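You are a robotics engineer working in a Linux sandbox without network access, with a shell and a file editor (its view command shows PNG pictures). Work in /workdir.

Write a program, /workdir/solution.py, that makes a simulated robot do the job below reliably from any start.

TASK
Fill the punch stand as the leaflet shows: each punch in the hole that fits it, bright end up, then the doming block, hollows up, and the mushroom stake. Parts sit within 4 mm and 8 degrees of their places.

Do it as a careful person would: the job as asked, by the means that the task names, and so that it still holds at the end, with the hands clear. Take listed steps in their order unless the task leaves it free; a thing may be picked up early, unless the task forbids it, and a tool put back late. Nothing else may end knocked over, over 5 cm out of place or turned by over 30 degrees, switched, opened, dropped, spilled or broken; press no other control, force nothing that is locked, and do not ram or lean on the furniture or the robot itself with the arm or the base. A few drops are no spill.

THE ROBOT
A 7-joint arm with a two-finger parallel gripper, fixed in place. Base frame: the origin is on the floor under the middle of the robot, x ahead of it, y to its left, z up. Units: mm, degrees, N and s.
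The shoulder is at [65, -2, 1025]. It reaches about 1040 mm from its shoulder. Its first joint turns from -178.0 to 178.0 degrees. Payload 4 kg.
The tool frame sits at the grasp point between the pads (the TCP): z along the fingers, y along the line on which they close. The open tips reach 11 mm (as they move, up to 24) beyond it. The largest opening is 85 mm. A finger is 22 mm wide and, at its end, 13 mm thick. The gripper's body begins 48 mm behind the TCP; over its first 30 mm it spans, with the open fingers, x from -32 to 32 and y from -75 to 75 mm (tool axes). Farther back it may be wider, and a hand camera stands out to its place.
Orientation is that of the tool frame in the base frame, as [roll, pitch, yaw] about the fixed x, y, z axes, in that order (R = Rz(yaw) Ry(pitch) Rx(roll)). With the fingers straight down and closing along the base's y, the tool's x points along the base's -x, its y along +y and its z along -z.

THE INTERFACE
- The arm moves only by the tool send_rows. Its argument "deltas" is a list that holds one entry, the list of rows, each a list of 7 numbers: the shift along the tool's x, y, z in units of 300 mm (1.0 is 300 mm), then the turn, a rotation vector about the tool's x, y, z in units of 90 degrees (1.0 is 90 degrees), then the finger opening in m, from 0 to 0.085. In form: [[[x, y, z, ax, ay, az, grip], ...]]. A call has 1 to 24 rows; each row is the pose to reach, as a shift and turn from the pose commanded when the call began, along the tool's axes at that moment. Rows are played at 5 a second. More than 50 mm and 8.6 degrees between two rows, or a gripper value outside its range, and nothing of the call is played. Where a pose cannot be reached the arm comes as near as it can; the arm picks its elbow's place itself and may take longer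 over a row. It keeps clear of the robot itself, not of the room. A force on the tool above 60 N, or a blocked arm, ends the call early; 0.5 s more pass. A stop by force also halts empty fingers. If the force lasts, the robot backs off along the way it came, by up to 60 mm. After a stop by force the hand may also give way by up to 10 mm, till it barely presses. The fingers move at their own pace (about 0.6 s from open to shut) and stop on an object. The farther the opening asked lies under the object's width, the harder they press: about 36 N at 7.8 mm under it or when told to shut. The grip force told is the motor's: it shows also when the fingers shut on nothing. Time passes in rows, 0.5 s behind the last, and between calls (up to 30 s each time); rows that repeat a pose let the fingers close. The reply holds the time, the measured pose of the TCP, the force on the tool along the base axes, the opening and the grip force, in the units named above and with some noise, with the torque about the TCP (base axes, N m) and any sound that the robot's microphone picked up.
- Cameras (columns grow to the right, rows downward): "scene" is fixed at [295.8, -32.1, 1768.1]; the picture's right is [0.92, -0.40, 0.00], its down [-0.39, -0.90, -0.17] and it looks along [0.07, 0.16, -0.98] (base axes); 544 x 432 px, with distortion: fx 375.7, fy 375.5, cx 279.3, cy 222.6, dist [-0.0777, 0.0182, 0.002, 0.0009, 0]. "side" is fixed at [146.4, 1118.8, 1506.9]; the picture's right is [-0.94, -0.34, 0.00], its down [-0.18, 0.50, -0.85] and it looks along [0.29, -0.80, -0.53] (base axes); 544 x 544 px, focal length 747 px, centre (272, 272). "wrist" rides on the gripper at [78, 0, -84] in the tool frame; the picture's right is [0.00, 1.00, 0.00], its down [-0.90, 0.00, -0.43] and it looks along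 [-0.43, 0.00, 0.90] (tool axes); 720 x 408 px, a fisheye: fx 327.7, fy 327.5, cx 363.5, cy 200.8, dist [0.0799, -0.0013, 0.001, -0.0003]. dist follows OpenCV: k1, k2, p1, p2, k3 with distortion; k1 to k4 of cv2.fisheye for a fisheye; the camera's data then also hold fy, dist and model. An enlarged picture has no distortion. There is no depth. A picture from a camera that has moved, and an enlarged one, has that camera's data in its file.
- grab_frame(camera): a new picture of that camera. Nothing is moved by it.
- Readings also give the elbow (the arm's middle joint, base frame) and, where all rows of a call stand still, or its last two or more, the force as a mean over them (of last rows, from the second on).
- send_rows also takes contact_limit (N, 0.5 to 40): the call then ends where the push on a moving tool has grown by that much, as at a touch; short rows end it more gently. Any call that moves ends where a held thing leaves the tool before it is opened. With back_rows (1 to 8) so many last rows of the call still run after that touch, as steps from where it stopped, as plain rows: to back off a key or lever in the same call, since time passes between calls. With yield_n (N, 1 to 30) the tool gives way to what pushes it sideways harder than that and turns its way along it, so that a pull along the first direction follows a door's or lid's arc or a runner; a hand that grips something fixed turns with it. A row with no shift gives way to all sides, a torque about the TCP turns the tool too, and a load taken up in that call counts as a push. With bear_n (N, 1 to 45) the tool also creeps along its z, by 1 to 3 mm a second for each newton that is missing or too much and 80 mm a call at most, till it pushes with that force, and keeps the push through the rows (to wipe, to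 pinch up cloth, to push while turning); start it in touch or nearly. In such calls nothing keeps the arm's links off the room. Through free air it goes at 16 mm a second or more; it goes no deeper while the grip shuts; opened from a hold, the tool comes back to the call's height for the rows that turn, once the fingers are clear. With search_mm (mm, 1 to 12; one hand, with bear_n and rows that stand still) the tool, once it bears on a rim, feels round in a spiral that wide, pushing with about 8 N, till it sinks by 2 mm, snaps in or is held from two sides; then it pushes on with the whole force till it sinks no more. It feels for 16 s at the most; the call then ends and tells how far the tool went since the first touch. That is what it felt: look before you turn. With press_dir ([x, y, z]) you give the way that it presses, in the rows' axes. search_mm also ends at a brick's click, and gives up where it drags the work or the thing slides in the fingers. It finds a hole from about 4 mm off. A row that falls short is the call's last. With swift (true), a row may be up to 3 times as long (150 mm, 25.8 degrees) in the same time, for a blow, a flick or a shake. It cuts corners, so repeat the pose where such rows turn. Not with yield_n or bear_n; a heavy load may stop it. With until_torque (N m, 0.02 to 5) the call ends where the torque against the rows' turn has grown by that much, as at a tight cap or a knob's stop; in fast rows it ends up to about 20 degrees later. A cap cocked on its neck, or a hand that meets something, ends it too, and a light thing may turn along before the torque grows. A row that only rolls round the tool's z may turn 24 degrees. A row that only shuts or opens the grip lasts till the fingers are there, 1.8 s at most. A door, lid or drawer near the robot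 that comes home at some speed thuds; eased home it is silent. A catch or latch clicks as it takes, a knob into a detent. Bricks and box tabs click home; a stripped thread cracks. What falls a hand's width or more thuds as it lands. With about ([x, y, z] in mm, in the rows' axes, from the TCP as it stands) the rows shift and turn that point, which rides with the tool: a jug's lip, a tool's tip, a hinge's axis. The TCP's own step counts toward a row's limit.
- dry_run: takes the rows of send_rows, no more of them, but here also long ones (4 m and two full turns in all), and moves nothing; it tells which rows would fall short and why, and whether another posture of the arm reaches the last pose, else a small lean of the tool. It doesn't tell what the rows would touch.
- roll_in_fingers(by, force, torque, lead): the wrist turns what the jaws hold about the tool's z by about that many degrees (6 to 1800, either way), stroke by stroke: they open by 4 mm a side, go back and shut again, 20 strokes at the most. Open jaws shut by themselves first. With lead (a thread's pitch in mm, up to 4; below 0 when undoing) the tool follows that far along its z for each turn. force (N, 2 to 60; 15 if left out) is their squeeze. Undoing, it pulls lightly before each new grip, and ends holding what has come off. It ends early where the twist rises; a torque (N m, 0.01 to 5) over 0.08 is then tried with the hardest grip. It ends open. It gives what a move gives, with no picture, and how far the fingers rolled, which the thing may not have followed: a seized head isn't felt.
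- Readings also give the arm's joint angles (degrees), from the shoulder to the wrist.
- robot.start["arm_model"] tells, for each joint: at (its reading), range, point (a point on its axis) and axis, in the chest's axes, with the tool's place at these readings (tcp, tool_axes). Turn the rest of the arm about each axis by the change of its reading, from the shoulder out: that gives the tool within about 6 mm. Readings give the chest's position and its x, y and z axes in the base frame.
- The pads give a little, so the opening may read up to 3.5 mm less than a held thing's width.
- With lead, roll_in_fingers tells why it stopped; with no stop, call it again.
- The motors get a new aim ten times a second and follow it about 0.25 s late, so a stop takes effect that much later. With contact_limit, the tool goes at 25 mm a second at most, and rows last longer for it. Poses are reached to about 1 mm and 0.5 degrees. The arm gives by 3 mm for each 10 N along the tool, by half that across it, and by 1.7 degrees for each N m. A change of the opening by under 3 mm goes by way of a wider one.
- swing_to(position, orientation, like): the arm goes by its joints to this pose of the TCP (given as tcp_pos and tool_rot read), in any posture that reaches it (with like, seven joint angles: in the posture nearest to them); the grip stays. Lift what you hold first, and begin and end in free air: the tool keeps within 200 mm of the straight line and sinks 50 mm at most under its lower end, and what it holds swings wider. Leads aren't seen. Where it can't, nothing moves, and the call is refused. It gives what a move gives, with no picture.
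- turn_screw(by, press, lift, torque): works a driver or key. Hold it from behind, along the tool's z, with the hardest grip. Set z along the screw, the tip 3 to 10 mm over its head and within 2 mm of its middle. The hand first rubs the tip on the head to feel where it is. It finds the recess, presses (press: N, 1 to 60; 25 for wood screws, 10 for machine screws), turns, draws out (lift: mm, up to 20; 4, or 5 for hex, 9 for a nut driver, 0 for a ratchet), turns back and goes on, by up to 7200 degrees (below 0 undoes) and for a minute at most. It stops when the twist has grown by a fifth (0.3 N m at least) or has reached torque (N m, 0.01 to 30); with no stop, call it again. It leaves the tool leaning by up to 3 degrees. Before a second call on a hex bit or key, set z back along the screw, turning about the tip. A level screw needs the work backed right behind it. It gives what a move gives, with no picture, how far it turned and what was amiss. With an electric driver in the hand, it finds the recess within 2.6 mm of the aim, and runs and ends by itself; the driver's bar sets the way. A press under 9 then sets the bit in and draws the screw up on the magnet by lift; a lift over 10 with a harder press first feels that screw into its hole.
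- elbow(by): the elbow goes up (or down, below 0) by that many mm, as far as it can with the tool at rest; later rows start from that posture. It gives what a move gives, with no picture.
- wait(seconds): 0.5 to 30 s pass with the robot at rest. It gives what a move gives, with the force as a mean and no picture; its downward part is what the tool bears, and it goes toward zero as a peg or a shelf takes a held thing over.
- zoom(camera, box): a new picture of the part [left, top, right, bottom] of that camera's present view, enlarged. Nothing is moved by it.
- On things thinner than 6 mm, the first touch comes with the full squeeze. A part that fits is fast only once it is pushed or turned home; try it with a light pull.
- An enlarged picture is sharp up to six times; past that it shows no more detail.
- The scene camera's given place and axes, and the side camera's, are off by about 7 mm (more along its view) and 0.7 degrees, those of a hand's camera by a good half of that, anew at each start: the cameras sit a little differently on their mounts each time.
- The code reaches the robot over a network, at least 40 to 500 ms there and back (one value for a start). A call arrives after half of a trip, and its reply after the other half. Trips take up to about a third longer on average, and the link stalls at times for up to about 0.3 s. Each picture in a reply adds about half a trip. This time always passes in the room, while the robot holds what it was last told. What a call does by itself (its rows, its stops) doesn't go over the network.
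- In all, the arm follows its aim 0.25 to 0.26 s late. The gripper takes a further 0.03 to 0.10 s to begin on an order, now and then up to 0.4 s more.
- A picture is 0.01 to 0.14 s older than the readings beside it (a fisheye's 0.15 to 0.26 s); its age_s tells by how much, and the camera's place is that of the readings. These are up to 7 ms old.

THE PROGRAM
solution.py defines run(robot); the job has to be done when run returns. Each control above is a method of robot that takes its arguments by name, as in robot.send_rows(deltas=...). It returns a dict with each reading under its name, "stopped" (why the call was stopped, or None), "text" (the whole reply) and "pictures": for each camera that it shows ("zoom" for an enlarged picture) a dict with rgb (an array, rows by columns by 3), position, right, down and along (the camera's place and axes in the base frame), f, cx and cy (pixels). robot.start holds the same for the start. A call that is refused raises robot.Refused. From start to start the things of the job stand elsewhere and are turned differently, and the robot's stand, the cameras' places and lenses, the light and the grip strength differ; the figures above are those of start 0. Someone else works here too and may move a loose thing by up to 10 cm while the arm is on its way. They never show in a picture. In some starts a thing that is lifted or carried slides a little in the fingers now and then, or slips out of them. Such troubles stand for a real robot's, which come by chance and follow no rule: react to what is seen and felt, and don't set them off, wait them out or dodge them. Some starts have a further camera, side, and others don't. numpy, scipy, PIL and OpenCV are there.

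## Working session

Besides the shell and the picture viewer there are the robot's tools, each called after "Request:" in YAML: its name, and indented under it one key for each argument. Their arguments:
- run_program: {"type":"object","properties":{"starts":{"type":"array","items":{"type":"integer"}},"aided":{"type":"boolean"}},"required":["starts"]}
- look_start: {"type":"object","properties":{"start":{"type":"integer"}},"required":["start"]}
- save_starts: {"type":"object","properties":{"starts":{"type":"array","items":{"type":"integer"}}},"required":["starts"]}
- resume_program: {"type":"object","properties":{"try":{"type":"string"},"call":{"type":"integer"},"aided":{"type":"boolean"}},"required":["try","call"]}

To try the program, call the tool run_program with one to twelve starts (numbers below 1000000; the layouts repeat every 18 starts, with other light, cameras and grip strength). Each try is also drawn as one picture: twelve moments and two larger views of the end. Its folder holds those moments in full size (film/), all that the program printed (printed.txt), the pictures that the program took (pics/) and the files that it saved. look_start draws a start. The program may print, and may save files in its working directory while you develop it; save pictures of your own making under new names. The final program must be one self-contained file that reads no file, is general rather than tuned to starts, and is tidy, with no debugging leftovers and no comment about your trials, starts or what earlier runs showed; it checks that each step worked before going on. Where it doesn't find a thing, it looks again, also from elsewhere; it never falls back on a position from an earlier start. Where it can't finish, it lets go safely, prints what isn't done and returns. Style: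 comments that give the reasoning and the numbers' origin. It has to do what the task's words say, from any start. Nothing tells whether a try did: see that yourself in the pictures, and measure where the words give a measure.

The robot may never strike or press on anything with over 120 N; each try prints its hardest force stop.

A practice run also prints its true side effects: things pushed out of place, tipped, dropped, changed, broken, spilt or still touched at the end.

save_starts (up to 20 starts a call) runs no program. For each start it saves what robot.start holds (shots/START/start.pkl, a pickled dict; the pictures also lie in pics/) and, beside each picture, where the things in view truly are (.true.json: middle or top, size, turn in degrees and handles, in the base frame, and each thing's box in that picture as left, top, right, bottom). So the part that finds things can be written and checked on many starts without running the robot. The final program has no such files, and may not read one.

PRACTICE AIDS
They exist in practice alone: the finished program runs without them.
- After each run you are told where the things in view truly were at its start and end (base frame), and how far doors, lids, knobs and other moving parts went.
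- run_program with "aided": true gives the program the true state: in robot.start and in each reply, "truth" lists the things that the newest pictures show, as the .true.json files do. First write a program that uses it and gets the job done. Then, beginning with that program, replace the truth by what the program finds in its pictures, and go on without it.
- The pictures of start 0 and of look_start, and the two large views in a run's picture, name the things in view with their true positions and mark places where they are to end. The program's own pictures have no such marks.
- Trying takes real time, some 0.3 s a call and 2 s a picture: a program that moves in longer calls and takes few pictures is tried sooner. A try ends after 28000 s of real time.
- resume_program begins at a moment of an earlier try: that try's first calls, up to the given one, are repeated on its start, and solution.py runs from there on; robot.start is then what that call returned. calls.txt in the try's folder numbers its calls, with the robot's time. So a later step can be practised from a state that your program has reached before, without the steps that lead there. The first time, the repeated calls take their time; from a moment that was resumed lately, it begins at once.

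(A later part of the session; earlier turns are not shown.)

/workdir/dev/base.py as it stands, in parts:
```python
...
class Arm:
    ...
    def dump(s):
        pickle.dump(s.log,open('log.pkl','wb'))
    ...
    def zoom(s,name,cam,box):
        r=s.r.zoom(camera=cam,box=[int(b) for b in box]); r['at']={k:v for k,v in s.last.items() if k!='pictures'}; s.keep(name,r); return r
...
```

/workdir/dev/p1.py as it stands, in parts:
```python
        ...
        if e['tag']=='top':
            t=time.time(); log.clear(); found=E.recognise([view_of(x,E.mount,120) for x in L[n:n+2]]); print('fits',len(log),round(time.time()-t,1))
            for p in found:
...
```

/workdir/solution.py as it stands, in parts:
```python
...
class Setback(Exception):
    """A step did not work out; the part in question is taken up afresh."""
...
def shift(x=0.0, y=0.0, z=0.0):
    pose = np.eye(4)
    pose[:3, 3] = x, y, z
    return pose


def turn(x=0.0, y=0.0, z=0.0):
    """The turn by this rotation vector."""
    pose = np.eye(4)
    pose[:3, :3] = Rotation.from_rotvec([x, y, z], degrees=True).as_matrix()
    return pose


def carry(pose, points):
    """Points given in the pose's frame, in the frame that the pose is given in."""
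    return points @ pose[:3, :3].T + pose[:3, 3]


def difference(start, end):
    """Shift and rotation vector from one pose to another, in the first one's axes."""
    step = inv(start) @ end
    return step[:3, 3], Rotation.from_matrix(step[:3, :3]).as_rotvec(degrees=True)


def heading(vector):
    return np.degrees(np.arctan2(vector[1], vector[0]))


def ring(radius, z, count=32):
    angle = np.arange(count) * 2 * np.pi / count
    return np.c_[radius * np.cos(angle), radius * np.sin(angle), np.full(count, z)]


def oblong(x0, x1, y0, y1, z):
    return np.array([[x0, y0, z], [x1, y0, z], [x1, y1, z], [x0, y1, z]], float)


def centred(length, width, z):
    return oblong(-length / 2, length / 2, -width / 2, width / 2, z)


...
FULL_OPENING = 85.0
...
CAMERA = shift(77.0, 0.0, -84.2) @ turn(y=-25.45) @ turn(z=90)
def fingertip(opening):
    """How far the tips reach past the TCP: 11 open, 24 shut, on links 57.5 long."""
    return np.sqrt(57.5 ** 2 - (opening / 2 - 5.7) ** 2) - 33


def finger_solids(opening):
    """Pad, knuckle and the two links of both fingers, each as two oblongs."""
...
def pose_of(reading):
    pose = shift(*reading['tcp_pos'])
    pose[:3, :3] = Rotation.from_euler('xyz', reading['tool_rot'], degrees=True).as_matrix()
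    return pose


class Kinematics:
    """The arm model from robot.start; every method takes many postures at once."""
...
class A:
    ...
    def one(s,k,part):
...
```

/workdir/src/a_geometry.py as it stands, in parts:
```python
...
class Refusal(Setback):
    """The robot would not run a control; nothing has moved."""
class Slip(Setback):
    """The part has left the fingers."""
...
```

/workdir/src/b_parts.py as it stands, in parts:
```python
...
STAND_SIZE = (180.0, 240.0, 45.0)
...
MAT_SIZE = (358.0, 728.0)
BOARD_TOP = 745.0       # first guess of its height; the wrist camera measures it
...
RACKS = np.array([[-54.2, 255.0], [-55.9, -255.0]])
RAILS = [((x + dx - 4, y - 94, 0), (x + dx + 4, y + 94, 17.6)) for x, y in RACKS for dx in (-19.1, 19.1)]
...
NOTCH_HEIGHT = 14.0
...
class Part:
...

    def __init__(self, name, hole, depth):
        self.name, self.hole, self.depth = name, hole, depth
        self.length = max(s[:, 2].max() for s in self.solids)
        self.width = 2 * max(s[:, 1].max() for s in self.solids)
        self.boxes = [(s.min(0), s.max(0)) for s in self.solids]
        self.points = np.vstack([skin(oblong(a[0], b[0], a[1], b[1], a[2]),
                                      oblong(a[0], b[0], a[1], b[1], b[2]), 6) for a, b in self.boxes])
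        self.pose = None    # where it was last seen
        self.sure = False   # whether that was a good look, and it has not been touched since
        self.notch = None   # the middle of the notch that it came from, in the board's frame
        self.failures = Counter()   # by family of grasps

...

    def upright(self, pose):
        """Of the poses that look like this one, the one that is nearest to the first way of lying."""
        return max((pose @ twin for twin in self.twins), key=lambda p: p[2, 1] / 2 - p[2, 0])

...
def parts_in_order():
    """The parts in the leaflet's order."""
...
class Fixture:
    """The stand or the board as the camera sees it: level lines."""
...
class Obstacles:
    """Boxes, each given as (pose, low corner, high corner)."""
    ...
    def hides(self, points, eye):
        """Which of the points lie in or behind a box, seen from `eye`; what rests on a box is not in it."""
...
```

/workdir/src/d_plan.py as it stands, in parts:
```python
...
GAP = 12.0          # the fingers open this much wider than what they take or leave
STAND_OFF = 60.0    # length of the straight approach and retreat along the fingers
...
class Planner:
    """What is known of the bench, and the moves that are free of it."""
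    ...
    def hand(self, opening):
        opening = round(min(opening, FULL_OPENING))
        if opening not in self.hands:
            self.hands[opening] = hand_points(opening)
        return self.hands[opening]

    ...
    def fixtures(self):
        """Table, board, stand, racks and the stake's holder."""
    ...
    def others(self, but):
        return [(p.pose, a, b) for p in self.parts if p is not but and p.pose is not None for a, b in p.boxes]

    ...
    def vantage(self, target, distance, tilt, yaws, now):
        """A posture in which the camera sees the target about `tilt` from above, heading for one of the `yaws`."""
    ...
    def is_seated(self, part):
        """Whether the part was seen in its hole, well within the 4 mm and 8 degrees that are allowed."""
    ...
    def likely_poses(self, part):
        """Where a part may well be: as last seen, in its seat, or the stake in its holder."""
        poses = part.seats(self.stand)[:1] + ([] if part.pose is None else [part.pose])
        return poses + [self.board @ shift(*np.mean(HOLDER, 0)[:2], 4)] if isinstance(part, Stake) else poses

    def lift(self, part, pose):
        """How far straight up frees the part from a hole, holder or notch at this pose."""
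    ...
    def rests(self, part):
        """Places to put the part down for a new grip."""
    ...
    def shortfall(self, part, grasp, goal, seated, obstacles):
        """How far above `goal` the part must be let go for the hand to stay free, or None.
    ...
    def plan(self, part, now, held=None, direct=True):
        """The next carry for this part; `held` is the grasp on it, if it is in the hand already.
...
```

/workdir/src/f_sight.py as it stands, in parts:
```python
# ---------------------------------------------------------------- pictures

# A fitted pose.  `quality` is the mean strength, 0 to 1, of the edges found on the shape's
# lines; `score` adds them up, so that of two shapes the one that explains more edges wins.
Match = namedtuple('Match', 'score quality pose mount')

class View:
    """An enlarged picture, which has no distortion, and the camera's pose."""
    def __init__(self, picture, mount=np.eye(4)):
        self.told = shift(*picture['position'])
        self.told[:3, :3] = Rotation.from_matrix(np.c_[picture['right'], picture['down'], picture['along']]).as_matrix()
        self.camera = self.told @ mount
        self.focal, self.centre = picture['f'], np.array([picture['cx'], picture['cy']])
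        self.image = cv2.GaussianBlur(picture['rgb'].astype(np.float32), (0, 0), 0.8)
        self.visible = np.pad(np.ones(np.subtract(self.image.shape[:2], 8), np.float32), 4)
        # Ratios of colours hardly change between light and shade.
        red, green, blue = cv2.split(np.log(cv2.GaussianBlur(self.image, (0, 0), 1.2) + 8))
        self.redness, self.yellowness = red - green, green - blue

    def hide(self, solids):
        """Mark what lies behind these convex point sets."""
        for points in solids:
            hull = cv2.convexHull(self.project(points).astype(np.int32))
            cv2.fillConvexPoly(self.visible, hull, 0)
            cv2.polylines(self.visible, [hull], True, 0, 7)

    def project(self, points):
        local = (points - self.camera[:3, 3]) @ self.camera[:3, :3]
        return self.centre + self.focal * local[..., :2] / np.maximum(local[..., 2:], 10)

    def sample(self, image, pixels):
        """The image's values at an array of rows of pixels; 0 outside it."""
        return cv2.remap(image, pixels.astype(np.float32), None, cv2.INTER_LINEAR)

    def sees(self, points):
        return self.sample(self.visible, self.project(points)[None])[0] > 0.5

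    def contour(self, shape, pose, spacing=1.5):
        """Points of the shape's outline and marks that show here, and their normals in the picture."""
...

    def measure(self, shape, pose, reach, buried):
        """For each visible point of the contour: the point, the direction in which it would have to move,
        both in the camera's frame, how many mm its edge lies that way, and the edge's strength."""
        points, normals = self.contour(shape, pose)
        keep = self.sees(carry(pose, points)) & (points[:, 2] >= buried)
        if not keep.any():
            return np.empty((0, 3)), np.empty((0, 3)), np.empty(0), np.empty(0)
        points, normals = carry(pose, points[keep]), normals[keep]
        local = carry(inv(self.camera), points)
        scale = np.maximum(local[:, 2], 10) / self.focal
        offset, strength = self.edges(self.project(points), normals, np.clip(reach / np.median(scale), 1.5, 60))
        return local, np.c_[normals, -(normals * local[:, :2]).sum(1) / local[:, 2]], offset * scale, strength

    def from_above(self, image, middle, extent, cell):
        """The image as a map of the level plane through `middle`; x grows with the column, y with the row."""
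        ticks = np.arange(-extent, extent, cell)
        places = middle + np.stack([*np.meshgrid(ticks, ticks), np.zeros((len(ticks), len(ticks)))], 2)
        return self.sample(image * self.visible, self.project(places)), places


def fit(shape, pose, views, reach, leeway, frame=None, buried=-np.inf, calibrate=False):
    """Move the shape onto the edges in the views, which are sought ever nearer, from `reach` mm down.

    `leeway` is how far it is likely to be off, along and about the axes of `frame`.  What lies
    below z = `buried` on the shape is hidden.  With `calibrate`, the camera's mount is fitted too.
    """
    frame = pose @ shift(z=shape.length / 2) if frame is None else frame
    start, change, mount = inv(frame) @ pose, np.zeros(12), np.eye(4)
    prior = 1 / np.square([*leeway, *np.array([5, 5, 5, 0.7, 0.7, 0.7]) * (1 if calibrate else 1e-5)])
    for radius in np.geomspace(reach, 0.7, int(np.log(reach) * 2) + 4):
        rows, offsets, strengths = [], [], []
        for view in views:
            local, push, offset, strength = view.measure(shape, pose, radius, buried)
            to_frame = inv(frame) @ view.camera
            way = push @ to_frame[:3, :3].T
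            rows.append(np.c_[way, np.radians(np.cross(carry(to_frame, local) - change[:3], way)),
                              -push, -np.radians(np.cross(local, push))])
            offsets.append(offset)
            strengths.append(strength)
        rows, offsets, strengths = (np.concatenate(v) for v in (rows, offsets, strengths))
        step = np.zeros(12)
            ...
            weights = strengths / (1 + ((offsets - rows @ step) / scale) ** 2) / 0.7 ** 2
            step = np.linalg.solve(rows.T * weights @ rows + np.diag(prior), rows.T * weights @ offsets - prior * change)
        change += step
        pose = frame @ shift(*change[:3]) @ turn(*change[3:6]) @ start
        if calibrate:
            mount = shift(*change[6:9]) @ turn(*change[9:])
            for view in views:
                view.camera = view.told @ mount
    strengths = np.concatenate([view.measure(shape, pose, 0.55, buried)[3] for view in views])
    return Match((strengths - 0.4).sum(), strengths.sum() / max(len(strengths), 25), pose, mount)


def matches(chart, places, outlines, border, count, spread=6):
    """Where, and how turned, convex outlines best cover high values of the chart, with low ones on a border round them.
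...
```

```bash
cd /workdir && cat > src/e_motion.py <<'EOF'
# ---------------------------------------------------------------- moving

TOUCH = 10.0    # N that count as a touch: far over the readings' noise, and less than shifts a part in the fingers


class Arm:
    """The robot's controls in terms of poses.  Moves start from the measured pose, which cancels the arm's sag."""

    def __init__(self, robot, planner):
        self.robot, self.planner, self.reading = robot, planner, robot.start
        self.opening = FULL_OPENING     # as last asked for
        self.part = self.grasp = None   # what is in the fingers, and how

    @property
    def pose(self):
        return pose_of(self.reading)

    @property
    def posture(self):
        return np.array(self.reading['joint angles'], float)

    @property
    def width(self):
        return self.reading['gripper_width']

    def call(self, control, **arguments):
        """Run one control and keep track of the held part; gives why it stopped early, if it did."""
        try:
            self.reading = getattr(self.robot, control)(**arguments)
        except self.robot.Refused as refusal:
            raise Refusal(f'{control} was refused ({refusal})') from refusal
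        if self.part is not None:
            self.part.pose = self.pose @ inv(self.grasp.pose)
            if self.width < self.grasp.width / 3:
                self.part = None
                raise Slip('it slipped out of the fingers')
        return self.reading['stopped']

    def move(self, goal, step=5.0, rest=1, limit=TOUCH, **options):
        """Go straight to the pose, `step` mm a row, unless something is touched; then stay for `rest` rows."""
        offset, swivel = difference(self.pose, goal)
        count = int(np.clip(np.ceil(max(norm(offset) / step, norm(swivel) / 3)), 1, 24 - rest))
        shares = [k / count for k in range(1, count + 1)] + [1] * rest
        rows = [[*map(float, offset * s / 300), *map(float, swivel * s / 90), self.opening / 1000] for s in shares]
        if limit:
            options['contact_limit'] = limit
        return self.call('send_rows', deltas=[rows], **options)

    def is_at(self, goal, distance, angle):
        offset, swivel = difference(self.pose, goal)
        return norm(offset) < distance and norm(swivel) < angle

    def settle(self, goal, tolerance=0.7):
        """Reach a pose in free air.  The joints stick a little, so one move is only good to about 1 mm."""
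        for _ in range(4):
            if self.is_at(goal, tolerance, 0.6):
                return
            if self.move(goal) and not self.is_at(goal, 3, 2):
                break
        if not self.is_at(goal, tolerance + 1.3, 2):
            raise Setback('the hand is kept from where it should go')

    def grip(self, opening):
        """Set the fingers, and give them time to get there."""
        self.opening, self.part = float(min(opening, FULL_OPENING)), None
        self.move(self.pose, rest=2, limit=None)

    def travel(self, end):
        """Swing to a posture by a free route; where the robot refuses a stretch of it, by a higher one."""
        points = self.planner.hand(max(self.opening, self.width))
        if self.part is not None:
            points = np.vstack([points, carry(inv(self.grasp.pose), self.part.points)])
        obstacles = self.planner.obstacles(but=self.part)
        for rise in (0, 40, 80, 120):
            route = self.planner.route(self.posture, end, points, obstacles, self.part is not None, rise)
            if route is None:
                break
            try:
                for posture in route:
                    self.swing(posture)
                return
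            except Refusal:
                continue
        raise Setback('there is no free way for the arm')

    def swing(self, posture):
        pose = self.planner.arm.pose(posture)
        angles = Rotation.from_matrix(pose[:3, :3]).as_euler('xyz', degrees=True)
        if self.call('swing_to', position=pose[:3, 3].tolist(), orientation=angles.tolist(), like=posture.tolist()):
            raise Setback('the arm was stopped on its way')


EOF
python3 - <<'EOF'
s=open('src/f_sight.py').read()
s=s.replace('''# lines; `score` adds them up, so that of two shapes the one that explains more edges wins.
Match = namedtuple('Match', 'score quality pose mount')''','''# lines; `score` adds them up, so that of two shapes the one that explains more edges wins;
# `support` is the sum of the strengths in the view that has least of them.
Match = namedtuple('Match', 'score quality support pose mount')''')
s=s.replace("def measure(self, shape, pose, reach, buried):","def measure(self, shape, pose, reach, screens):")
s=s.replace('''        keep = self.sees(carry(pose, points)) & (points[:, 2] >= buried)
        if not keep.any():
            return np.empty((0, 3)), np.empty((0, 3)), np.empty(0), np.empty(0)
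        points, normals = carry(pose, points[keep]), normals[keep]
''','''        points = carry(pose, points)
        keep = self.sees(points) if len(points) else np.zeros(0, bool)
        if screens is not None:
            keep &= ~screens.hides(points, self.camera[:3, 3])
        if not keep.any():
            return np.empty((0, 3)), np.empty((0, 3)), np.empty(0), np.empty(0)
        points, normals = points[keep], normals[keep]
''')
s=s.replace("def fit(shape, pose, views, reach, leeway, frame=None, buried=-np.inf, calibrate=False):","def fit(shape, pose, views, reach, leeway, screens=None, frame=None, calibrate=False):")
s=s.replace('''    `leeway` is how far it is likely to be off, along and about the axes of `frame`.  What lies
    below z = `buried` on the shape is hidden.  With `calibrate`, the camera's mount is fitted too.''','''    `leeway` is how far it is likely to be off, along and about the axes of `frame`.  `screens`
    are the obstacles that may hide some of it.  With `calibrate`, the camera's mount is fitted too.''')
s=s.replace("view.measure(shape, pose, radius, buried)","view.measure(shape, pose, radius, screens)")
s=s.replace('''    strengths = np.concatenate([view.measure(shape, pose, 0.55, buried)[3] for view in views])
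    return Match((strengths - 0.4).sum(), strengths.sum() / max(len(strengths), 25), pose, mount)''','''    found = [view.measure(shape, pose, 0.55, screens)[3] for view in views]
    strengths = np.concatenate(found)
    quality = strengths.sum() / max(len(strengths), 25)
    return Match((strengths - 0.4).sum(), quality, min(one.sum() for one in found), pose, mount)''')
open('src/f_sight.py','w').write(s)
EOF
cat > src/g_eyes.py <<'EOF'
# ---------------------------------------------------------------- finding things

GOOD_FIT = 0.7      # quality; the right shape in the right place has about 0.9, a wrong one under 0.65


class Eyes:
    """Takes the pictures, and keeps the planner's places of things up to date."""

    def __init__(self, arm, planner):
        self.arm, self.planner = arm, planner
        self.mount = np.eye(4)      # the wrist camera's true pose in the frame that it is said to have
        self.plain = 0.0            # yellowness of mat and wood; steel has 0.2 less, brass 0.5 more
        holes = [part.hole for part in planner.parts]
        self.stand = Fixture([centred(*STAND_SIZE[:2], 0)] + [centred(*h[2:], 0) + [*h[:2], 0] for h in holes if len(h) == 4],
                             [ring(h[2] / 2, 0, 20) + [*h[:2], 0] for h in holes if len(h) == 3])
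        self.board = Fixture([centred(*MAT_SIZE, 0)] + [oblong(a[0], b[0], a[1], b[1], b[2]) for a, b in RAILS])

    def picture(self, camera, box):
        return self.arm.robot.zoom(camera=camera, box=[int(edge) for edge in box])['pictures']['zoom']

    def snap(self, target, radius):
        """A wrist picture of what lies within `radius` of the target, from where the arm rests."""
        self.arm.call('wait', seconds=0.5)      # a picture is up to 0.26 s old
        lens, tool = self.arm.robot.start['pictures']['wrist'], self.arm.pose
        ray = carry(inv(tool @ CAMERA), target)
        # In a fisheye picture, distances from the centre go with the angle from its axis.
        middle = [lens['cx'], lens['cy']] + lens['f'] * ray[:2] / norm(ray) / np.sinc(np.arccos(ray[2] / norm(ray)) / np.pi)
        half, size = lens['f'] * np.arctan(radius / norm(ray)), lens['rgb'].shape[1::-1]
        middle = np.clip(middle, 20, np.subtract(size, 20))
        view = View(self.picture('wrist', np.clip([*middle - half, *middle + half], 0, size * 2)), self.mount)
        view.hide(carry(tool, np.vstack(solid)) for solid in finger_solids(self.arm.width))
        view.target, view.radius = target, radius
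        return view

    def look(self, target, radius, tilt=0, yaws=None):
        self.arm.travel(self.planner.vantage(target, 200 + 0.75 * radius, tilt, yaws, self.arm.posture))
        if self.arm.part is None and self.arm.opening < FULL_OPENING:
            self.arm.grip(FULL_OPENING)
        return self.snap(target, radius)

    def screens(self, but=None):
        return Obstacles(self.planner.fixtures() + self.planner.others(but))

    # ---- the board and the stand

    def glimpse_board(self):
        """The board's rough pose from the scene camera: a green oblong, its x away from the robot."""
        height, width = self.arm.robot.start['pictures']['scene']['rgb'].shape[:2]
        view = View(self.picture('scene', (0, 0, width, height)))
        chart, places = view.from_above(np.clip(-view.redness / 0.35 - 0.3, 0, 1), np.array([200, 0, BOARD_TOP]), 1100, 8)
        # The template is the mat without the stand's footprint.
        mat = [oblong(-179, 179, 120, 364, 0), oblong(-179, 179, -364, -120, 0),
               oblong(-179, -115, -120, 120, 0), oblong(65, 179, -120, 120, 0)]
        _, place, angles = matches(chart, places, mat, 30, 1, 3)[0]
        board = shift(*place) @ turn(z=angles[0])
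        return board if board[:3, 0] @ (place - self.planner.arm.shoulder) > 0 else board @ turn(z=180)

    def find_stand(self):
        """The stand's pose, and the wide view that shows it: an oblong of wood on the green, with its holes."""
        board = self.planner.board
        for x, y, tilt in ((0, 0, 0), (0, 0, 20), (-80, 220, 0), (-80, -220, 0), (-120, 0, 0)):
            view = self.look(carry(board, np.array([x, y, 15])), 240, tilt)
            chart, places = view.from_above(np.clip(view.redness / 0.4, -0.5, 0.5), view.target + [0, 0, 30], 320, 4)
            fits = [fit(self.stand, shift(*place) @ turn(z=angle), [view], 12, (20, 20, 10, 0.05, 0.05, 5))
                    for _, place, angles in matches(chart, places, [centred(*STAND_SIZE[:2], 0)], 20, 2, 3)
                    for angle in angles]
            best = max(fits, key=lambda match: match.score)
            if best.quality > GOOD_FIT - 0.1 and best.support > 150:
                return best.pose, view
        raise Setback('the stand cannot be found')

    def survey_bench(self):
        """Find the stand and the board, and fit the camera's mount; gives the wide views that were taken."""
        planner = self.planner
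        planner.board = self.glimpse_board()
        planner.stand, first = self.find_stand()
        self.plain = np.median(first.from_above(first.yellowness, planner.stand[:3, 3], 80, 2)[0])
        # Views from several sides tell the camera's offset, those from far apart how it is turned.
        yaw = heading(planner.stand[:3, 0])
        near = [self.look(planner.stand[:3, 3], 150, 30, [yaw + way]) for way in (90, 0, -90)]
        wide = [self.look(carry(planner.stand, np.array([25, y, -30])), 240) for y in (-240, 240)] + [first]
        match = fit(self.stand, planner.stand, near + wide, 30, (10, 10, 10, 0.05, 0.05, 3), calibrate=True)
        if min(fit(self.stand, match.pose, [view], 1, [0.01] * 6).quality for view in near) < GOOD_FIT - 0.1:
            raise Setback('the views of the stand do not agree')
        self.mount, planner.stand = match.mount, match.pose
        # The stand belongs 25 before the board's middle; if it has been moved, the scene camera's guess is nearer.
        under = planner.stand @ shift(25, 0, -STAND_SIZE[2])
        glimpsed = shift(*planner.board[:2, 3], under[2, 3]) @ turn(z=heading(planner.board[:3, 0]))
        planner.board = max((fit(self.board, guess, wide, reach, (reach, reach, 0.01, 0.01, 0.01, 2))
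                             for guess, reach in ((under, 2.5), (glimpsed, 20))), key=lambda match: match.score).pose
        return wide

    def stand_is_in_place(self, view):
        match = fit(self.stand, self.planner.stand, [view], 2, (1, 1, 0.1, 0.01, 0.01, 0.3), self.screens())
        return match.quality > 0.45

    def follow_stand(self):
        """Find the stand anew; what is seated in it has moved with it."""
        old, (pose, view) = self.planner.stand, self.find_stand()
        views = [view, self.look(pose[:3, 3], 150, 30)]
        seated = [part for part in self.planner.parts if self.planner.is_seated(part)]
        self.planner.stand = fit(self.stand, pose, views, 4, (5, 5, 0.5, 0.05, 0.05, 2)).pose
        for part in seated:
            part.pose = self.planner.stand @ inv(old) @ part.pose

    # ---- loose parts

    def metal(self, part, view):
        """How much each pixel looks like the part; brass may also glare as white as steel."""
        steel = np.clip((self.plain - view.yellowness) / 0.15 - 0.3, 0, 1)
        brass = np.clip((view.yellowness - self.plain) / 0.25 - 0.5, 0, 1)
        return (steel if part.colour == 'steel' else np.maximum(brass, 0.7 * steel)).astype(np.float32)

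    def candidates(self, part, view, count, ways=None):
        """(contrast, pose) for what looks like the part from above; its height is left open."""
        found = []
        for lying in part.lying[:ways]:
            lying = lying @ shift(z=-part.length / 2)
            outlines = [carry(lying, solid) for solid in part.solids]
            top, bottom = (extreme(np.vstack(outlines)[:, 2]) for extreme in (max, min))
            middle = np.array([*view.target[:2], self.planner.board[2, 3] + top - bottom])
            chart, places = view.from_above(self.metal(part, view), middle, 1.4 * view.radius, view.radius / 80)
            found += [(contrast, shift(*place) @ shift(z=8 - top) @ turn(z=angle) @ lying)
                      for contrast, place, angles in matches(chart, places, outlines, 6, count)
                      for angle in angles if contrast > 0.2]
        return found

    def triangulate(self, part, pose, views):
        """Slide a candidate along the first view's ray, and tip it, until it covers metal in all views."""
        middle = part.middle(pose)
        ray = views[0].camera[:3, 3] - middle
        tips = (0, -7, 7, -14, 14, -22, 22, -30, 30, -40, 40) if isinstance(part, Punch) else (0,)
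        tipped = [shift(*middle) @ turn(*np.cross(pose[:3, 2], [0, 0, tip])) @ shift(*-middle) @ pose @ shift(z=along)
                  for tip in tips for along in ((0, -5, 5) if abs(tip) > 20 else (0,))]
        poses = np.array([shift(*ray * rise / ray[2]) @ one for one in tipped for rise in range(-27, 64, 3)])
        scores = 0
        for view in views:
            points, normals = view.contour(part, pose, 3)
            outward = normals @ view.camera[:3, :2].T @ pose[:3, :3]
            metal = self.metal(part, view) * view.visible
            for offset in (-2, 2):
                probes = (points + offset * outward) @ poses[:, :3, :3].transpose(0, 2, 1) + poses[:, None, :3, 3]
                scores = scores - offset * view.sample(metal, view.project(probes)).mean(1)
        return poses[scores.argmax()]

    def recognise(self, views, wanted):
        """Find those of the wanted parts that the views show, and set their places."""
        fits = []
        for part in wanted:
            screens = Obstacles(self.planner.fixtures() + [box for p in self.planner.parts if p.sure and p is not part
                                                           for box in p.placed_boxes()])
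            tried = [fit(part, guess, views, 4, (3, 3, 3, 4, 4, 4), screens) for guess in self.planner.likely_poses(part)
                     if views[0].sees(part.middle(guess)[None])[0]]
            # Where the pictures cannot tell two poses apart, the expected one wins.
            tried = [match._replace(score=match.score + 10) for match in tried]
            if not any(match.quality > 0.8 and match.support > 20 for match in tried):
                tried += [fit(part, self.triangulate(part, pose, views), views, 4, (5, 5, 5, 6, 6, 9), screens)
                          for _, pose in self.candidates(part, views[0], 3)]
            fits += [(match, part) for match in tried if match.quality > GOOD_FIT and match.score > 35]
        found = []
        for match, part in sorted(fits, key=lambda pair: -pair[0].score):
            taken = [p.middle(p.pose) for p in self.planner.parts if p in found or p.sure and p is not part]
            if part not in found and all(norm(part.middle(match.pose) - place) > 10 for place in taken):
                # Its height is only known if both views show it well.
                part.pose, part.sure = part.upright(match.pose), match.support > 20
                found.append(part)
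        return found

    def inspect(self, target, wanted, radius=120, yaws=None):
        """Look at a place from above and from the side; gives the wanted parts that are there."""
        return self.recognise([self.look(target, radius), self.look(target, radius, 35, yaws)], wanted)

    def find(self, part, hints=()):
        """Look for the part where it was last, then at the hints, then all over the bench."""
        board, part.sure = self.planner.board, False
        targets = ([] if part.pose is None else [part.middle(part.pose)]) + list(hints)
        everywhere = [carry(board, np.array([x, y, 0])) for x in (-90, 100) for y in range(-450, 451, 180)]
        everywhere += [carry(board, np.array([-240, y, 0])) for y in (-360, -180, 180, 360)]
        targets += sorted(everywhere, key=lambda place: norm(place[:2] - (targets or [board[:3, 3]])[0][:2]))
        for number, target in enumerate(targets):
            wanted = [p for p in self.planner.parts if p is part or p.pose is None]
            self.inspect(np.array([*target[:2], board[2, 3] + 25]), wanted, 140 if number else 120)
            # Seen only at the edge of a view, or half hidden: go right over it, and look from two more sides.
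            for yaw in (90, -90):
                if not part.sure and part in self.last_found:
                    self.inspect(part.middle(part.pose), [part], 100, [heading(part.pose[:3, 2]) + yaw])
            if part.sure:
                return
        raise Setback('it cannot be found')

    def confirm(self, part):
        """Whether a picture from where the hand is shows the part as it is thought to lie."""
        view = self.snap(part.middle(part.pose), 62)
        match = fit(part, part.pose, [view], 3, (1.5, 1.5, 1.5, 2, 2, 2), self.screens(but=part))
        offset, swivel = difference(part.pose @ shift(z=part.length / 2), match.pose @ shift(z=part.length / 2))
        return match.quality > GOOD_FIT and norm(offset) < 2.5 and norm(swivel) < 4

    def measure_grasp(self, view):
        """The grasp as it is now.  Between the pads a part can slide along the tool's x and z, and swing about y."""
        part, grasp, pads = self.arm.part, self.arm.grasp, self.arm.pose @ shift(z=fingertip(self.arm.width) - 9)
        screens, fits = self.screens(but=part), []
        for x, z, swing in sorted(product((0, -5, 5), (0, -5, 5, 10), (0, -10, 10, -22, 22, -36, 36)),
                                  key=lambda way: norm(np.divide(way, (5, 5, 10)))):
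            guess = pads @ shift(x, 0, z) @ turn(y=swing) @ inv(pads) @ part.pose
            fits.append(fit(part, guess, [view], 4, (3, 0.5, 3, 0.7, 5, 1.5), screens, pads))
            if fits[0].quality > 0.8:
                break
        best = max(fits, key=lambda match: match.score + 6 * (match is fits[0]))
        # Seen end on, a slim punch shows too little; it is then taken to sit as it was gripped.
        return grasp._replace(pose=inv(best.pose) @ self.arm.pose) if best.quality > GOOD_FIT - 0.1 else grasp


EOF
python3 - <<'EOF'
s=open('src/g_eyes.py').read()
s=s.replace('''            wanted = [p for p in self.planner.parts if p is part or p.pose is None]
            self.inspect(np.array([*target[:2], board[2, 3] + 25]), wanted, 140 if number else 120)
            # Seen only at the edge of a view, or half hidden: go right over it, and look from two more sides.
            for yaw in (90, -90):
                if not part.sure and part in self.last_found:
                    self.inspect(part.middle(part.pose), [part], 100, [heading(part.pose[:3, 2]) + yaw])
            if part.sure:
                return
''','''            wanted = [p for p in self.planner.parts if p is part or p.pose is None]
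            if part in self.inspect(np.array([*target[:2], board[2, 3] + 25]), wanted, 140 if number else 120):
                # If it showed only at the edge of a view, or half hidden: go right over it, and look from its sides.
                for yaw in (90, -90):
                    if not part.sure:
                        self.inspect(part.middle(part.pose), [part], 100, [heading(part.pose[:3, 2]) + yaw])
                if part.sure:
                    return
''')
open('src/g_eyes.py','w').write(s)
s=open('src/b_parts.py').read()
s=s.replace('''    def upright(self, pose):
        """Of the poses''','''    def placed_boxes(self):
        return [] if self.pose is None else [(self.pose, low, high) for low, high in self.boxes]

    def upright(self, pose):
        """Of the poses''')
open('src/b_parts.py','w').write(s)
s=open('src/d_plan.py').read()
s=s.replace("return [(p.pose, a, b) for p in self.parts if p is not but and p.pose is not None for a, b in p.boxes]","return [box for part in self.parts if part is not but for box in part.placed_boxes()]")
open('src/d_plan.py','w').write(s)
EOF
cat > src/h_job.py <<'EOF'
# ---------------------------------------------------------------- the job

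TRIES = 10      # carries for one part in one round; a plain one takes one or two


class Job:
    def __init__(self, robot):
        self.parts = parts_in_order()
        self.planner = Planner(Kinematics(robot.start), self.parts)
        self.arm = Arm(robot, self.planner)
        self.eyes = Eyes(self.arm, self.planner)

    def survey(self):
        """Find the bench and all the parts, so that none of them is in the way unseen."""
        planner, eyes = self.planner, self.eyes
        wide = eyes.survey_bench()
        yaw = heading(planner.board[:3, 0])
        for x, y in RACKS[::-1]:
            wanted = [part for part in self.parts if isinstance(part, Punch) and not part.sure]
            for part in eyes.inspect(carry(planner.board, np.array([x, y, 20])), wanted, yaws=[yaw + 90, yaw - 90]):
                place = carry(inv(planner.board), part.middle(part.pose))
                if norm(place[:2] - [x, y]) < 90 and abs(part.pose[:3, 2] @ planner.board[:3, 0]) > 0.99:
                    part.notch = shift(x, place[1], NOTCH_HEIGHT)
        for part in self.parts:
            if part.pose is None:
                seen = sorted((pair for view in wide for pair in eyes.candidates(part, view, 2, 1)), key=lambda c: -c[0])
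                hints = [part.middle(pose) for pose in planner.likely_poses(part)[1:] + [pose for _, pose in seen]]
                try:
                    eyes.find(part, hints)
                except Setback as why:
                    print(f'{part.name}: {why}')

    def pick(self, part, leg, trusted):
        """Grip the part and lift it free.  With `trusted`, it has just been looked at closely."""
        arm, grasp = self.arm, leg.grasp
        pick = part.pose @ grasp.pose
        arm.grip(grasp.width + GAP)
        arm.travel(leg.before)
        arm.settle(pick @ shift(z=-STAND_OFF), 2.5)
        if not self.eyes.confirm(part) and not trusted:
            raise Setback('it does not seem to lie as it did')
        arm.settle(pick @ shift(z=-22))
        arm.move(pick, step=4)
        if not arm.is_at(pick, 4, 3):
            raise Setback('the fingers met something')
        arm.grip(0)
        # The pads give by up to 3.5 mm.
        if not -3.5 < arm.width - grasp.width < 2.5:
            raise Setback('the fingers did not get hold of it')
        # The pads have centred the part between them; along them it stays as it lay.
        offset, swivel = difference(pick, arm.pose)
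        arm.part, arm.grasp = part, grasp._replace(pose=grasp.pose @ shift(offset[0], 0, offset[2]) @ turn(y=swivel[1]))
        top = shift(z=self.planner.lift(part, part.pose)) @ arm.pose
        arm.move(top, limit=30)
        if not arm.is_at(top, 5, 3):
            raise Setback('it does not come free')

    def aim(self, part, leg):
        """Bring the part over its goal and measure it in the fingers; gives the leg as it has to be now."""
        arm, planner, eyes = self.arm, self.planner, self.eyes
        followed = False
        for _ in range(5):
            arm.travel(leg.over)
            view = eyes.snap(part.middle(part.pose), 75)
            arm.grasp = eyes.measure_grasp(view)
            part.pose = arm.pose @ inv(arm.grasp.pose)
            if leg.seated and not followed and not eyes.stand_is_in_place(view):
                eyes.follow_stand()
                followed = True
            else:
                offset, swivel = difference(leg.grasp.pose, arm.grasp.pose)
                short = planner.shortfall(part, arm.grasp, leg.goal, leg.seated, planner.obstacles(but=part))
                if short is not None and norm(offset) < 8 and norm(swivel) < 6:
                    return leg._replace(short=short)
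            leg = planner.plan(part, arm.posture, arm.grasp, leg.seated)
        raise Setback('it keeps shifting in the fingers')

    def lower(self, part, leg):
        """Lower the part by touch; gives whether it has gone far enough to be let go."""
        arm, place = self.arm, leg.goal @ self.arm.grasp.pose
        hover = shift(z=self.planner.lift(part, leg.goal)) @ place
        end = shift(z=leg.short or -2) @ place
        enough = place[2, 3] + (part.depth / 2 + 1.5 if leg.seated else 6)
        arm.settle(hover)
        arm.move(end, step=3, limit=8)
        if leg.seated and arm.pose[2, 3] > enough and arm.pose[2, 3] < place[2, 3] + part.depth + 8:
            # It stands on the rim: feel round for the hole.
            arm.move(arm.pose, rest=3, limit=None, bear_n=9, search_mm=5, press_dir=(-arm.pose[2, :3]).tolist())
        if arm.pose[2, 3] <= enough:
            return True
        arm.move(shift(z=hover[2, 3] - arm.pose[2, 3]) @ arm.pose, limit=30)
        return False

    def put(self, part, leg):
        """Take the held part to its goal and let go; if it will not go in, lay it down for a new grip."""
        for attempt in range(5):
            leg = self.aim(part, leg)
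            if self.lower(part, leg):
                self.let_go()
                part.pose = leg.goal
                part.sure = leg.seated and self.eyes.confirm(part)
                return
            leg = self.planner.plan(part, self.arm.posture, self.arm.grasp, leg.seated and attempt < 2)
        raise Setback('it does not go down into its place')

    def let_go(self):
        """Open a little, and back out along the fingers."""
        arm = self.arm
        arm.grip(arm.grasp.width + GAP if arm.part is not None else max(arm.opening, arm.width + GAP))
        arm.move(arm.pose @ shift(z=-STAND_OFF))

    def recover(self):
        """After a setback: set down what is still held, and get the hand into free air."""
        arm, top = self.arm, self.planner.board[2, 3]
        try:
            if arm.part is not None:
                lowest = carry(arm.part.pose, arm.part.points)[:, 2].min()
                arm.move(shift(z=top - 20 - lowest) @ arm.pose, limit=6)
        except Setback as why:
            print(why)
        self.let_go()
        lowest = carry(arm.pose, self.planner.hand(arm.opening))[:, 2].min()
        if lowest < top + 70:
            arm.move(shift(z=top + 70 - lowest) @ arm.pose)

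    def seat(self, part):
        """Carry the part, by way of rests if need be, until it is seen in its seat."""
        hints, trusted = [], False
        for _ in range(TRIES):
            leg, source = None, part.pose
            try:
                if not part.sure:
                    self.eyes.find(part, hints)
                    trusted = source is not None and norm(part.middle(source) - part.middle(part.pose)) < 2
                if self.planner.is_seated(part):
                    return
                leg, hints, part.sure = self.planner.plan(part, self.arm.posture), [part.middle(part.pose)], False
                self.pick(part, leg, trusted)
                self.put(part, leg)
            except Setback as why:
                print(f'{part.name}: {why}')
                if leg is None:
                    return
                part.failures[leg.grasp.family] += not isinstance(why, Slip)
                self.recover()

    def check(self, parts):
        """Look over the stand once more: a later carry may have upset what was seated."""
        seated = [part for part in parts if self.planner.is_seated(part)]
        for part in seated:
            part.sure = False
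        self.eyes.inspect(carry(self.planner.stand, np.array([0, 0, 25])), seated, 150)

    def work(self):
        self.survey()
        # The punches come first; the block and the stake only follow once those have been checked.
        for group in ([part for part in self.parts if isinstance(part, Punch)], self.parts):
            for _ in range(3):
                for part in group:
                    self.seat(part)
                self.check(group)
                if all(self.planner.is_seated(part) for part in group):
                    break


def run(robot):
    job = Job(robot)
    try:
        job.work()
    except Setback as why:
        print(f'Stopped: {why}')
    missing = [part.name for part in job.parts if not job.planner.is_seated(part)]
    print('Not in place: ' + ', '.join(missing) if missing else 'The stand is filled.')
EOF
cat > dev/trace.py <<'EOF'


# ---- development only: tracing
import pickle, time, traceback, functools
np.set_printoptions(precision=1, suppress=True, linewidth=200)
LOG = []; TRUTH = {}; JOB = []
def P(*a): print('%6.1f' % JOB[0].arm.reading['t'], *a)
def wrap(cls, name):
    def deco(f):
        old = getattr(cls, name)
        setattr(cls, name, lambda self, *a, **k: f(old, self, *a, **k))
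    return deco
def terr(p):
    t = TRUTH.get(p.name)
    return '' if t is None or p.pose is None else f"err {p.middle(p.pose) - t['centre']} tilt {t['tilt']} yaw {t['yaw']}"
def desc(p):
    B = JOB[0].planner.board
    if p.pose is None: return 'nowhere'
    return f"at {p.middle(p.pose)} board {carry(inv(B), p.middle(p.pose))} axis {B[:3,:3].T @ p.pose[:3,2]} sure {p.sure} {terr(p)}"
@wrap(Job, '__init__')
def _(old, self, robot): old(self, robot); JOB.append(self)
@wrap(Eyes, 'picture')
def _(old, self, camera, box):
    r = self.arm.robot.zoom(camera=camera, box=[int(e) for e in box]); p = r['pictures']['zoom']
    for t in r.get('truth') or []: TRUTH[t['name']] = t
    q = dict(p); q['png'] = cv2.imencode('.jpg', q.pop('rgb'), [cv2.IMWRITE_JPEG_QUALITY, 97, cv2.IMWRITE_JPEG_SAMPLING_FACTOR, cv2.IMWRITE_JPEG_SAMPLING_FACTOR_444])[1]
    pl = self.planner; stack = [f.name for f in traceback.extract_stack() if f.name not in ('_', '<lambda>')]
    LOG.append(dict(tag=[n for n in stack if n not in ('snap', 'look', 'picture')][-1], t=self.arm.reading['t'], pic=q, tool=self.arm.pose, width=self.arm.width, truth=r.get('truth'), poses=[x.pose for x in pl.parts],
        sure=[x.sure for x in pl.parts], notches=[x.notch for x in pl.parts], stand=pl.stand, board=pl.board, mount=self.mount, plain=self.plain, posture=self.arm.posture,
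        k=pl.parts.index(self.arm.part) if self.arm.part else '', grasp=tuple(self.arm.grasp) if self.arm.part else None))
    return p
@wrap(Eyes, 'snap')
def _(old, self, target, radius):
    v = old(self, target, radius); LOG[-1].update(target=target, radius=radius); return v
LAST = []
_fit = fit
def fit(shape, *a, **k):
    m = _fit(shape, *a, **k); LAST.append((shape, m)); return m
@wrap(Eyes, 'survey_bench')
def _(old, self):
    LAST.clear()
    try: return old(self)
    finally: P('bench', self.planner.stand[:3, 3] if self.planner.stand is not None else None, 'mount', *difference(np.eye(4), self.mount), 'q', [round(float(m.quality), 2) for s, m in LAST], 'board', *(difference(self.planner.stand, self.planner.board) if self.planner.stand is not None else ()))
@wrap(Eyes, 'recognise')
def _(old, self, views, wanted):
    LAST.clear(); t = time.process_time(); found = old(self, views, wanted)
    P('recognise #%d' % (len(LOG) - 2), views[0].target, len(LAST), 'fits', round(time.process_time() - t), 's')
    for p in wanted:
        ms = sorted([m for s, m in LAST if s is p], key=lambda m: -m.score)
        if p in found or p.pose is not None: print('         ', p.name[:12], [(round(m.score), round(float(m.quality), 2), round(m.support)) for m in ms[:2]], desc(p) if p in found else 'NOT FOUND')
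    return found
@wrap(Eyes, 'confirm')
def _(old, self, part):
    r = old(self, part); m = LAST[-1][1]; h = shift(z=part.length / 2)
    P('  confirm #%d' % (len(LOG) - 1), 'ok' if r else 'NO', round(float(m.quality), 2), round(m.score), *difference(part.pose @ h, m.pose @ h), terr(part)); return r
@wrap(Eyes, 'stand_is_in_place')
def _(old, self, view):
    r = old(self, view); m = LAST[-1][1]; P('  stand', 'ok' if r else 'NO', round(float(m.quality), 2), round(m.support), difference(self.planner.stand, m.pose)[0]); return r
@wrap(Eyes, 'measure_grasp')
def _(old, self, view):
    LAST.clear(); g = old(self, view); part = self.arm.part; before = terr(part); keep = part.pose; part.pose = self.arm.pose @ inv(g.pose)
    P('  grasp #%d' % (len(LOG) - 1), len(LAST), 'q0 %.2f best %.2f' % (LAST[0][1].quality, max(m.quality for s, m in LAST)), *difference(self.arm.grasp.pose, g.pose), 'w', self.arm.width, before[:22], '->', terr(part)); part.pose = keep
    return g
@wrap(Planner, 'plan')
def _(old, self, part, now, held=None, direct=True):
    t = time.process_time(); leg = old(self, part, now, held, direct); g = leg.grasp
    P('PLAN' if not held else 'REPLAN', part.name, 'seat' if leg.seated else 'REST', g.family, 'tip', (inv(turn(z=g.family[0])) @ g.pose @ shift(z=fingertip(g.width)))[[0, 2], 3], 'cost %.1f' % g.cost, 'short', leg.short, leg.before.round(), leg.over.round(), round(time.process_time() - t), 's')
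    return leg
@wrap(Arm, 'call')
def _(old, self, control, **k):
    t0 = self.reading['t']
    try: r = old(self, control, **k)
    except Setback as e:
        P('  !', type(e).__name__, control, e, 'since', t0, self.reading['tcp_pos'], self.posture.round(), np.round(k.get('like', [])), k.get('position', '')); raise
    if r or 'search_mm' in k: P('  stop', control, str(r)[:110], self.reading['tcp_pos'], 'F', self.reading['force'], self.reading['text'][-250:].replace('\n', ' | ') if 'search_mm' in k else '')
    if 'like' in k and np.abs(self.posture - k['like']).max() > 12: P('  posture off', self.posture.round(), np.round(k['like']))
    if 'sound' in self.reading['text']: P('  sound', [l for l in self.reading['text'].split('\n') if 'sound' in l])
    return r
@wrap(Job, 'pick')
def _(old, self, part, leg, trusted):
    old(self, part, leg, trusted); P('  lifted w', self.arm.width, 'of', leg.grasp.width, *difference(leg.grasp.pose, self.arm.grasp.pose))
@wrap(Job, 'lower')
def _(old, self, part, leg):
    r = old(self, part, leg); P('  lowered', r, 'short', leg.short, 'left', (part.pose - leg.goal)[:3, 3], 'F', self.arm.reading['force']); return r
_run = run
def run(robot):
    try: _run(robot)
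    except BaseException: print(traceback.format_exc())
    finally:
        P('end, cpu', round(time.process_time())); pickle.dump(LOG, open('log.pkl', 'wb'))
EOF
cat src/*.py dev/trace.py > solution.py; python3 -m pyflakes solution.py 2>/dev/null | grep -v "redefinition of unused '_'" | head; python3 -c "import solution"
```

```text
(no output)
```

```bash
cd /workdir && python3 - <<'EOF'
s=open('src/g_eyes.py').read()
s=s.replace('''            screens = Obstacles(self.planner.fixtures() + [box for p in self.planner.parts if p.sure and p is not part
                                                           for box in p.placed_boxes()])
''','''            screens = self.screens(but=part)
''')
a=s.index("    def find(self, part"); b=s.index("    def measure_grasp")
s=s[:a]+'''    def find(self, part, hints=()):
        """Look for the part at the hints, then where it was last, then all over the bench."""
        board, part.sure = self.planner.board, False
        likely = list(hints) + ([] if part.pose is None else [part.middle(part.pose)]) or [board[:3, 3]]
        everywhere = [carry(board, np.array([x, y, 0])) for x in (-90, 100) for y in range(-450, 451, 180)]
        everywhere += [carry(board, np.array([-240, y, 0])) for y in (-360, -180, 180, 360)]
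        done = []
        for target in likely + sorted(everywhere, key=lambda place: norm(place[:2] - likely[0][:2])):
            if any(norm(target[:2] - place) < 50 for place in done):
                continue
            wanted = [p for p in self.planner.parts if p is part or p.pose is None]
            if part in self.inspect(np.array([*target[:2], board[2, 3] + 25]), wanted, 140 if done else 120):
                # If it showed only at the edge of a view, or half hidden: go right over it, and look from its sides.
                for yaw in (90, -90):
                    if not part.sure:
                        self.inspect(part.middle(part.pose), [part], 100, [heading(part.pose[:3, 2]) + yaw])
                if part.sure:
                    return
            done.append(target[:2])
        part.pose = None
        raise Setback('it cannot be found')

    def confirm(self, part, leniency=1):
        """Whether a picture from where the hand is shows the part as it is thought to lie."""
        view = self.snap(part.middle(part.pose), 62)
        match = fit(part, part.pose, [view], 3, (1.5, 1.5, 1.5, 2, 2, 2), self.screens(but=part))
        offset, swivel = difference(part.pose @ shift(z=part.length / 2), match.pose @ shift(z=part.length / 2))
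        return match.quality > GOOD_FIT / leniency and norm(offset) < 2.5 * leniency and norm(swivel) < 4 * leniency

'''+s[b:]
open('src/g_eyes.py','w').write(s)

s=open('src/h_job.py').read()
s=s.replace('''    def pick(self, part, leg, trusted):
        """Grip the part and lift it free.  With `trusted`, it has just been looked at closely."""''','''    def pick(self, part, leg):
        """Grip the part and lift it free."""''')
s=s.replace('''        if not self.eyes.confirm(part) and not trusted:
''','''        # It may have been moved meanwhile.  After a failure it has been measured anew, and a poor view will do.
        if not self.eyes.confirm(part, 1.6 if any(part.failures.values()) else 1):
''')
s=s.replace('''        arm.grip(arm.grasp.width + GAP if arm.part is not None else max(arm.opening, arm.width + GAP))
''','''        arm.grip(arm.opening or (arm.width if arm.part is None else arm.grasp.width) + GAP)
''')
a=s.index("    def seat(self"); b=s.index("    def check(self")
s=s[:a]+'''    def seat(self, part):
        """Carry the part, by way of rests if need be, until it is seen in its seat."""
        hints = []
        for _ in range(TRIES):
            if not part.sure:
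                self.eyes.find(part, hints)
            if self.planner.is_seated(part):
                return
            leg, source = self.planner.plan(part, self.arm.posture), part.pose
            hints, part.sure = [], False
            try:
                self.pick(part, leg)
                self.put(part, leg)
            except Slip as why:
                print(f'{part.name}: {why}')
                # It is likely to lie under the hand, or back where it came from.
                hints, part.pose = [part.middle(part.pose)], source
                self.recover()
            except Setback as why:
                print(f'{part.name}: {why}')
                part.failures[leg.grasp.family] += 1
                self.recover()

    def attempt(self, step, *arguments):
        """Run a step of the job; if it comes to nothing, say so and leave the hand free for the next."""
        try:
            step(*arguments)
            return True
        except Setback as why:
            print(f'Could not {step.__name__} {getattr(arguments[0], "name", "")}: {why}' if arguments else why)
            return False

'''+s[b:]
s=s.replace('''                try:
                    eyes.find(part, hints)
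                except Setback as why:
                    print(f'{part.name}: {why}')
''','''                self.attempt(eyes.find, part, hints)
''')
s=s.replace('''                    self.seat(part)
                self.check(group)
''','''                    self.attempt(self.seat, part)
                self.attempt(self.check, group)
''')
open('src/h_job.py','w').write(s)
s=open('dev/trace.py').read()
s=s.replace('''def _(old, self, part):
    r = old(self, part); m = LAST''','''def _(old, self, part, *a):
    r = old(self, part, *a); m = LAST''').replace("leg, trusted)","leg)")
open('dev/trace.py','w').write(s)
EOF
cat src/*.py dev/trace.py > solution.py; python3 -c "import solution"
```

```text
(no output)
```

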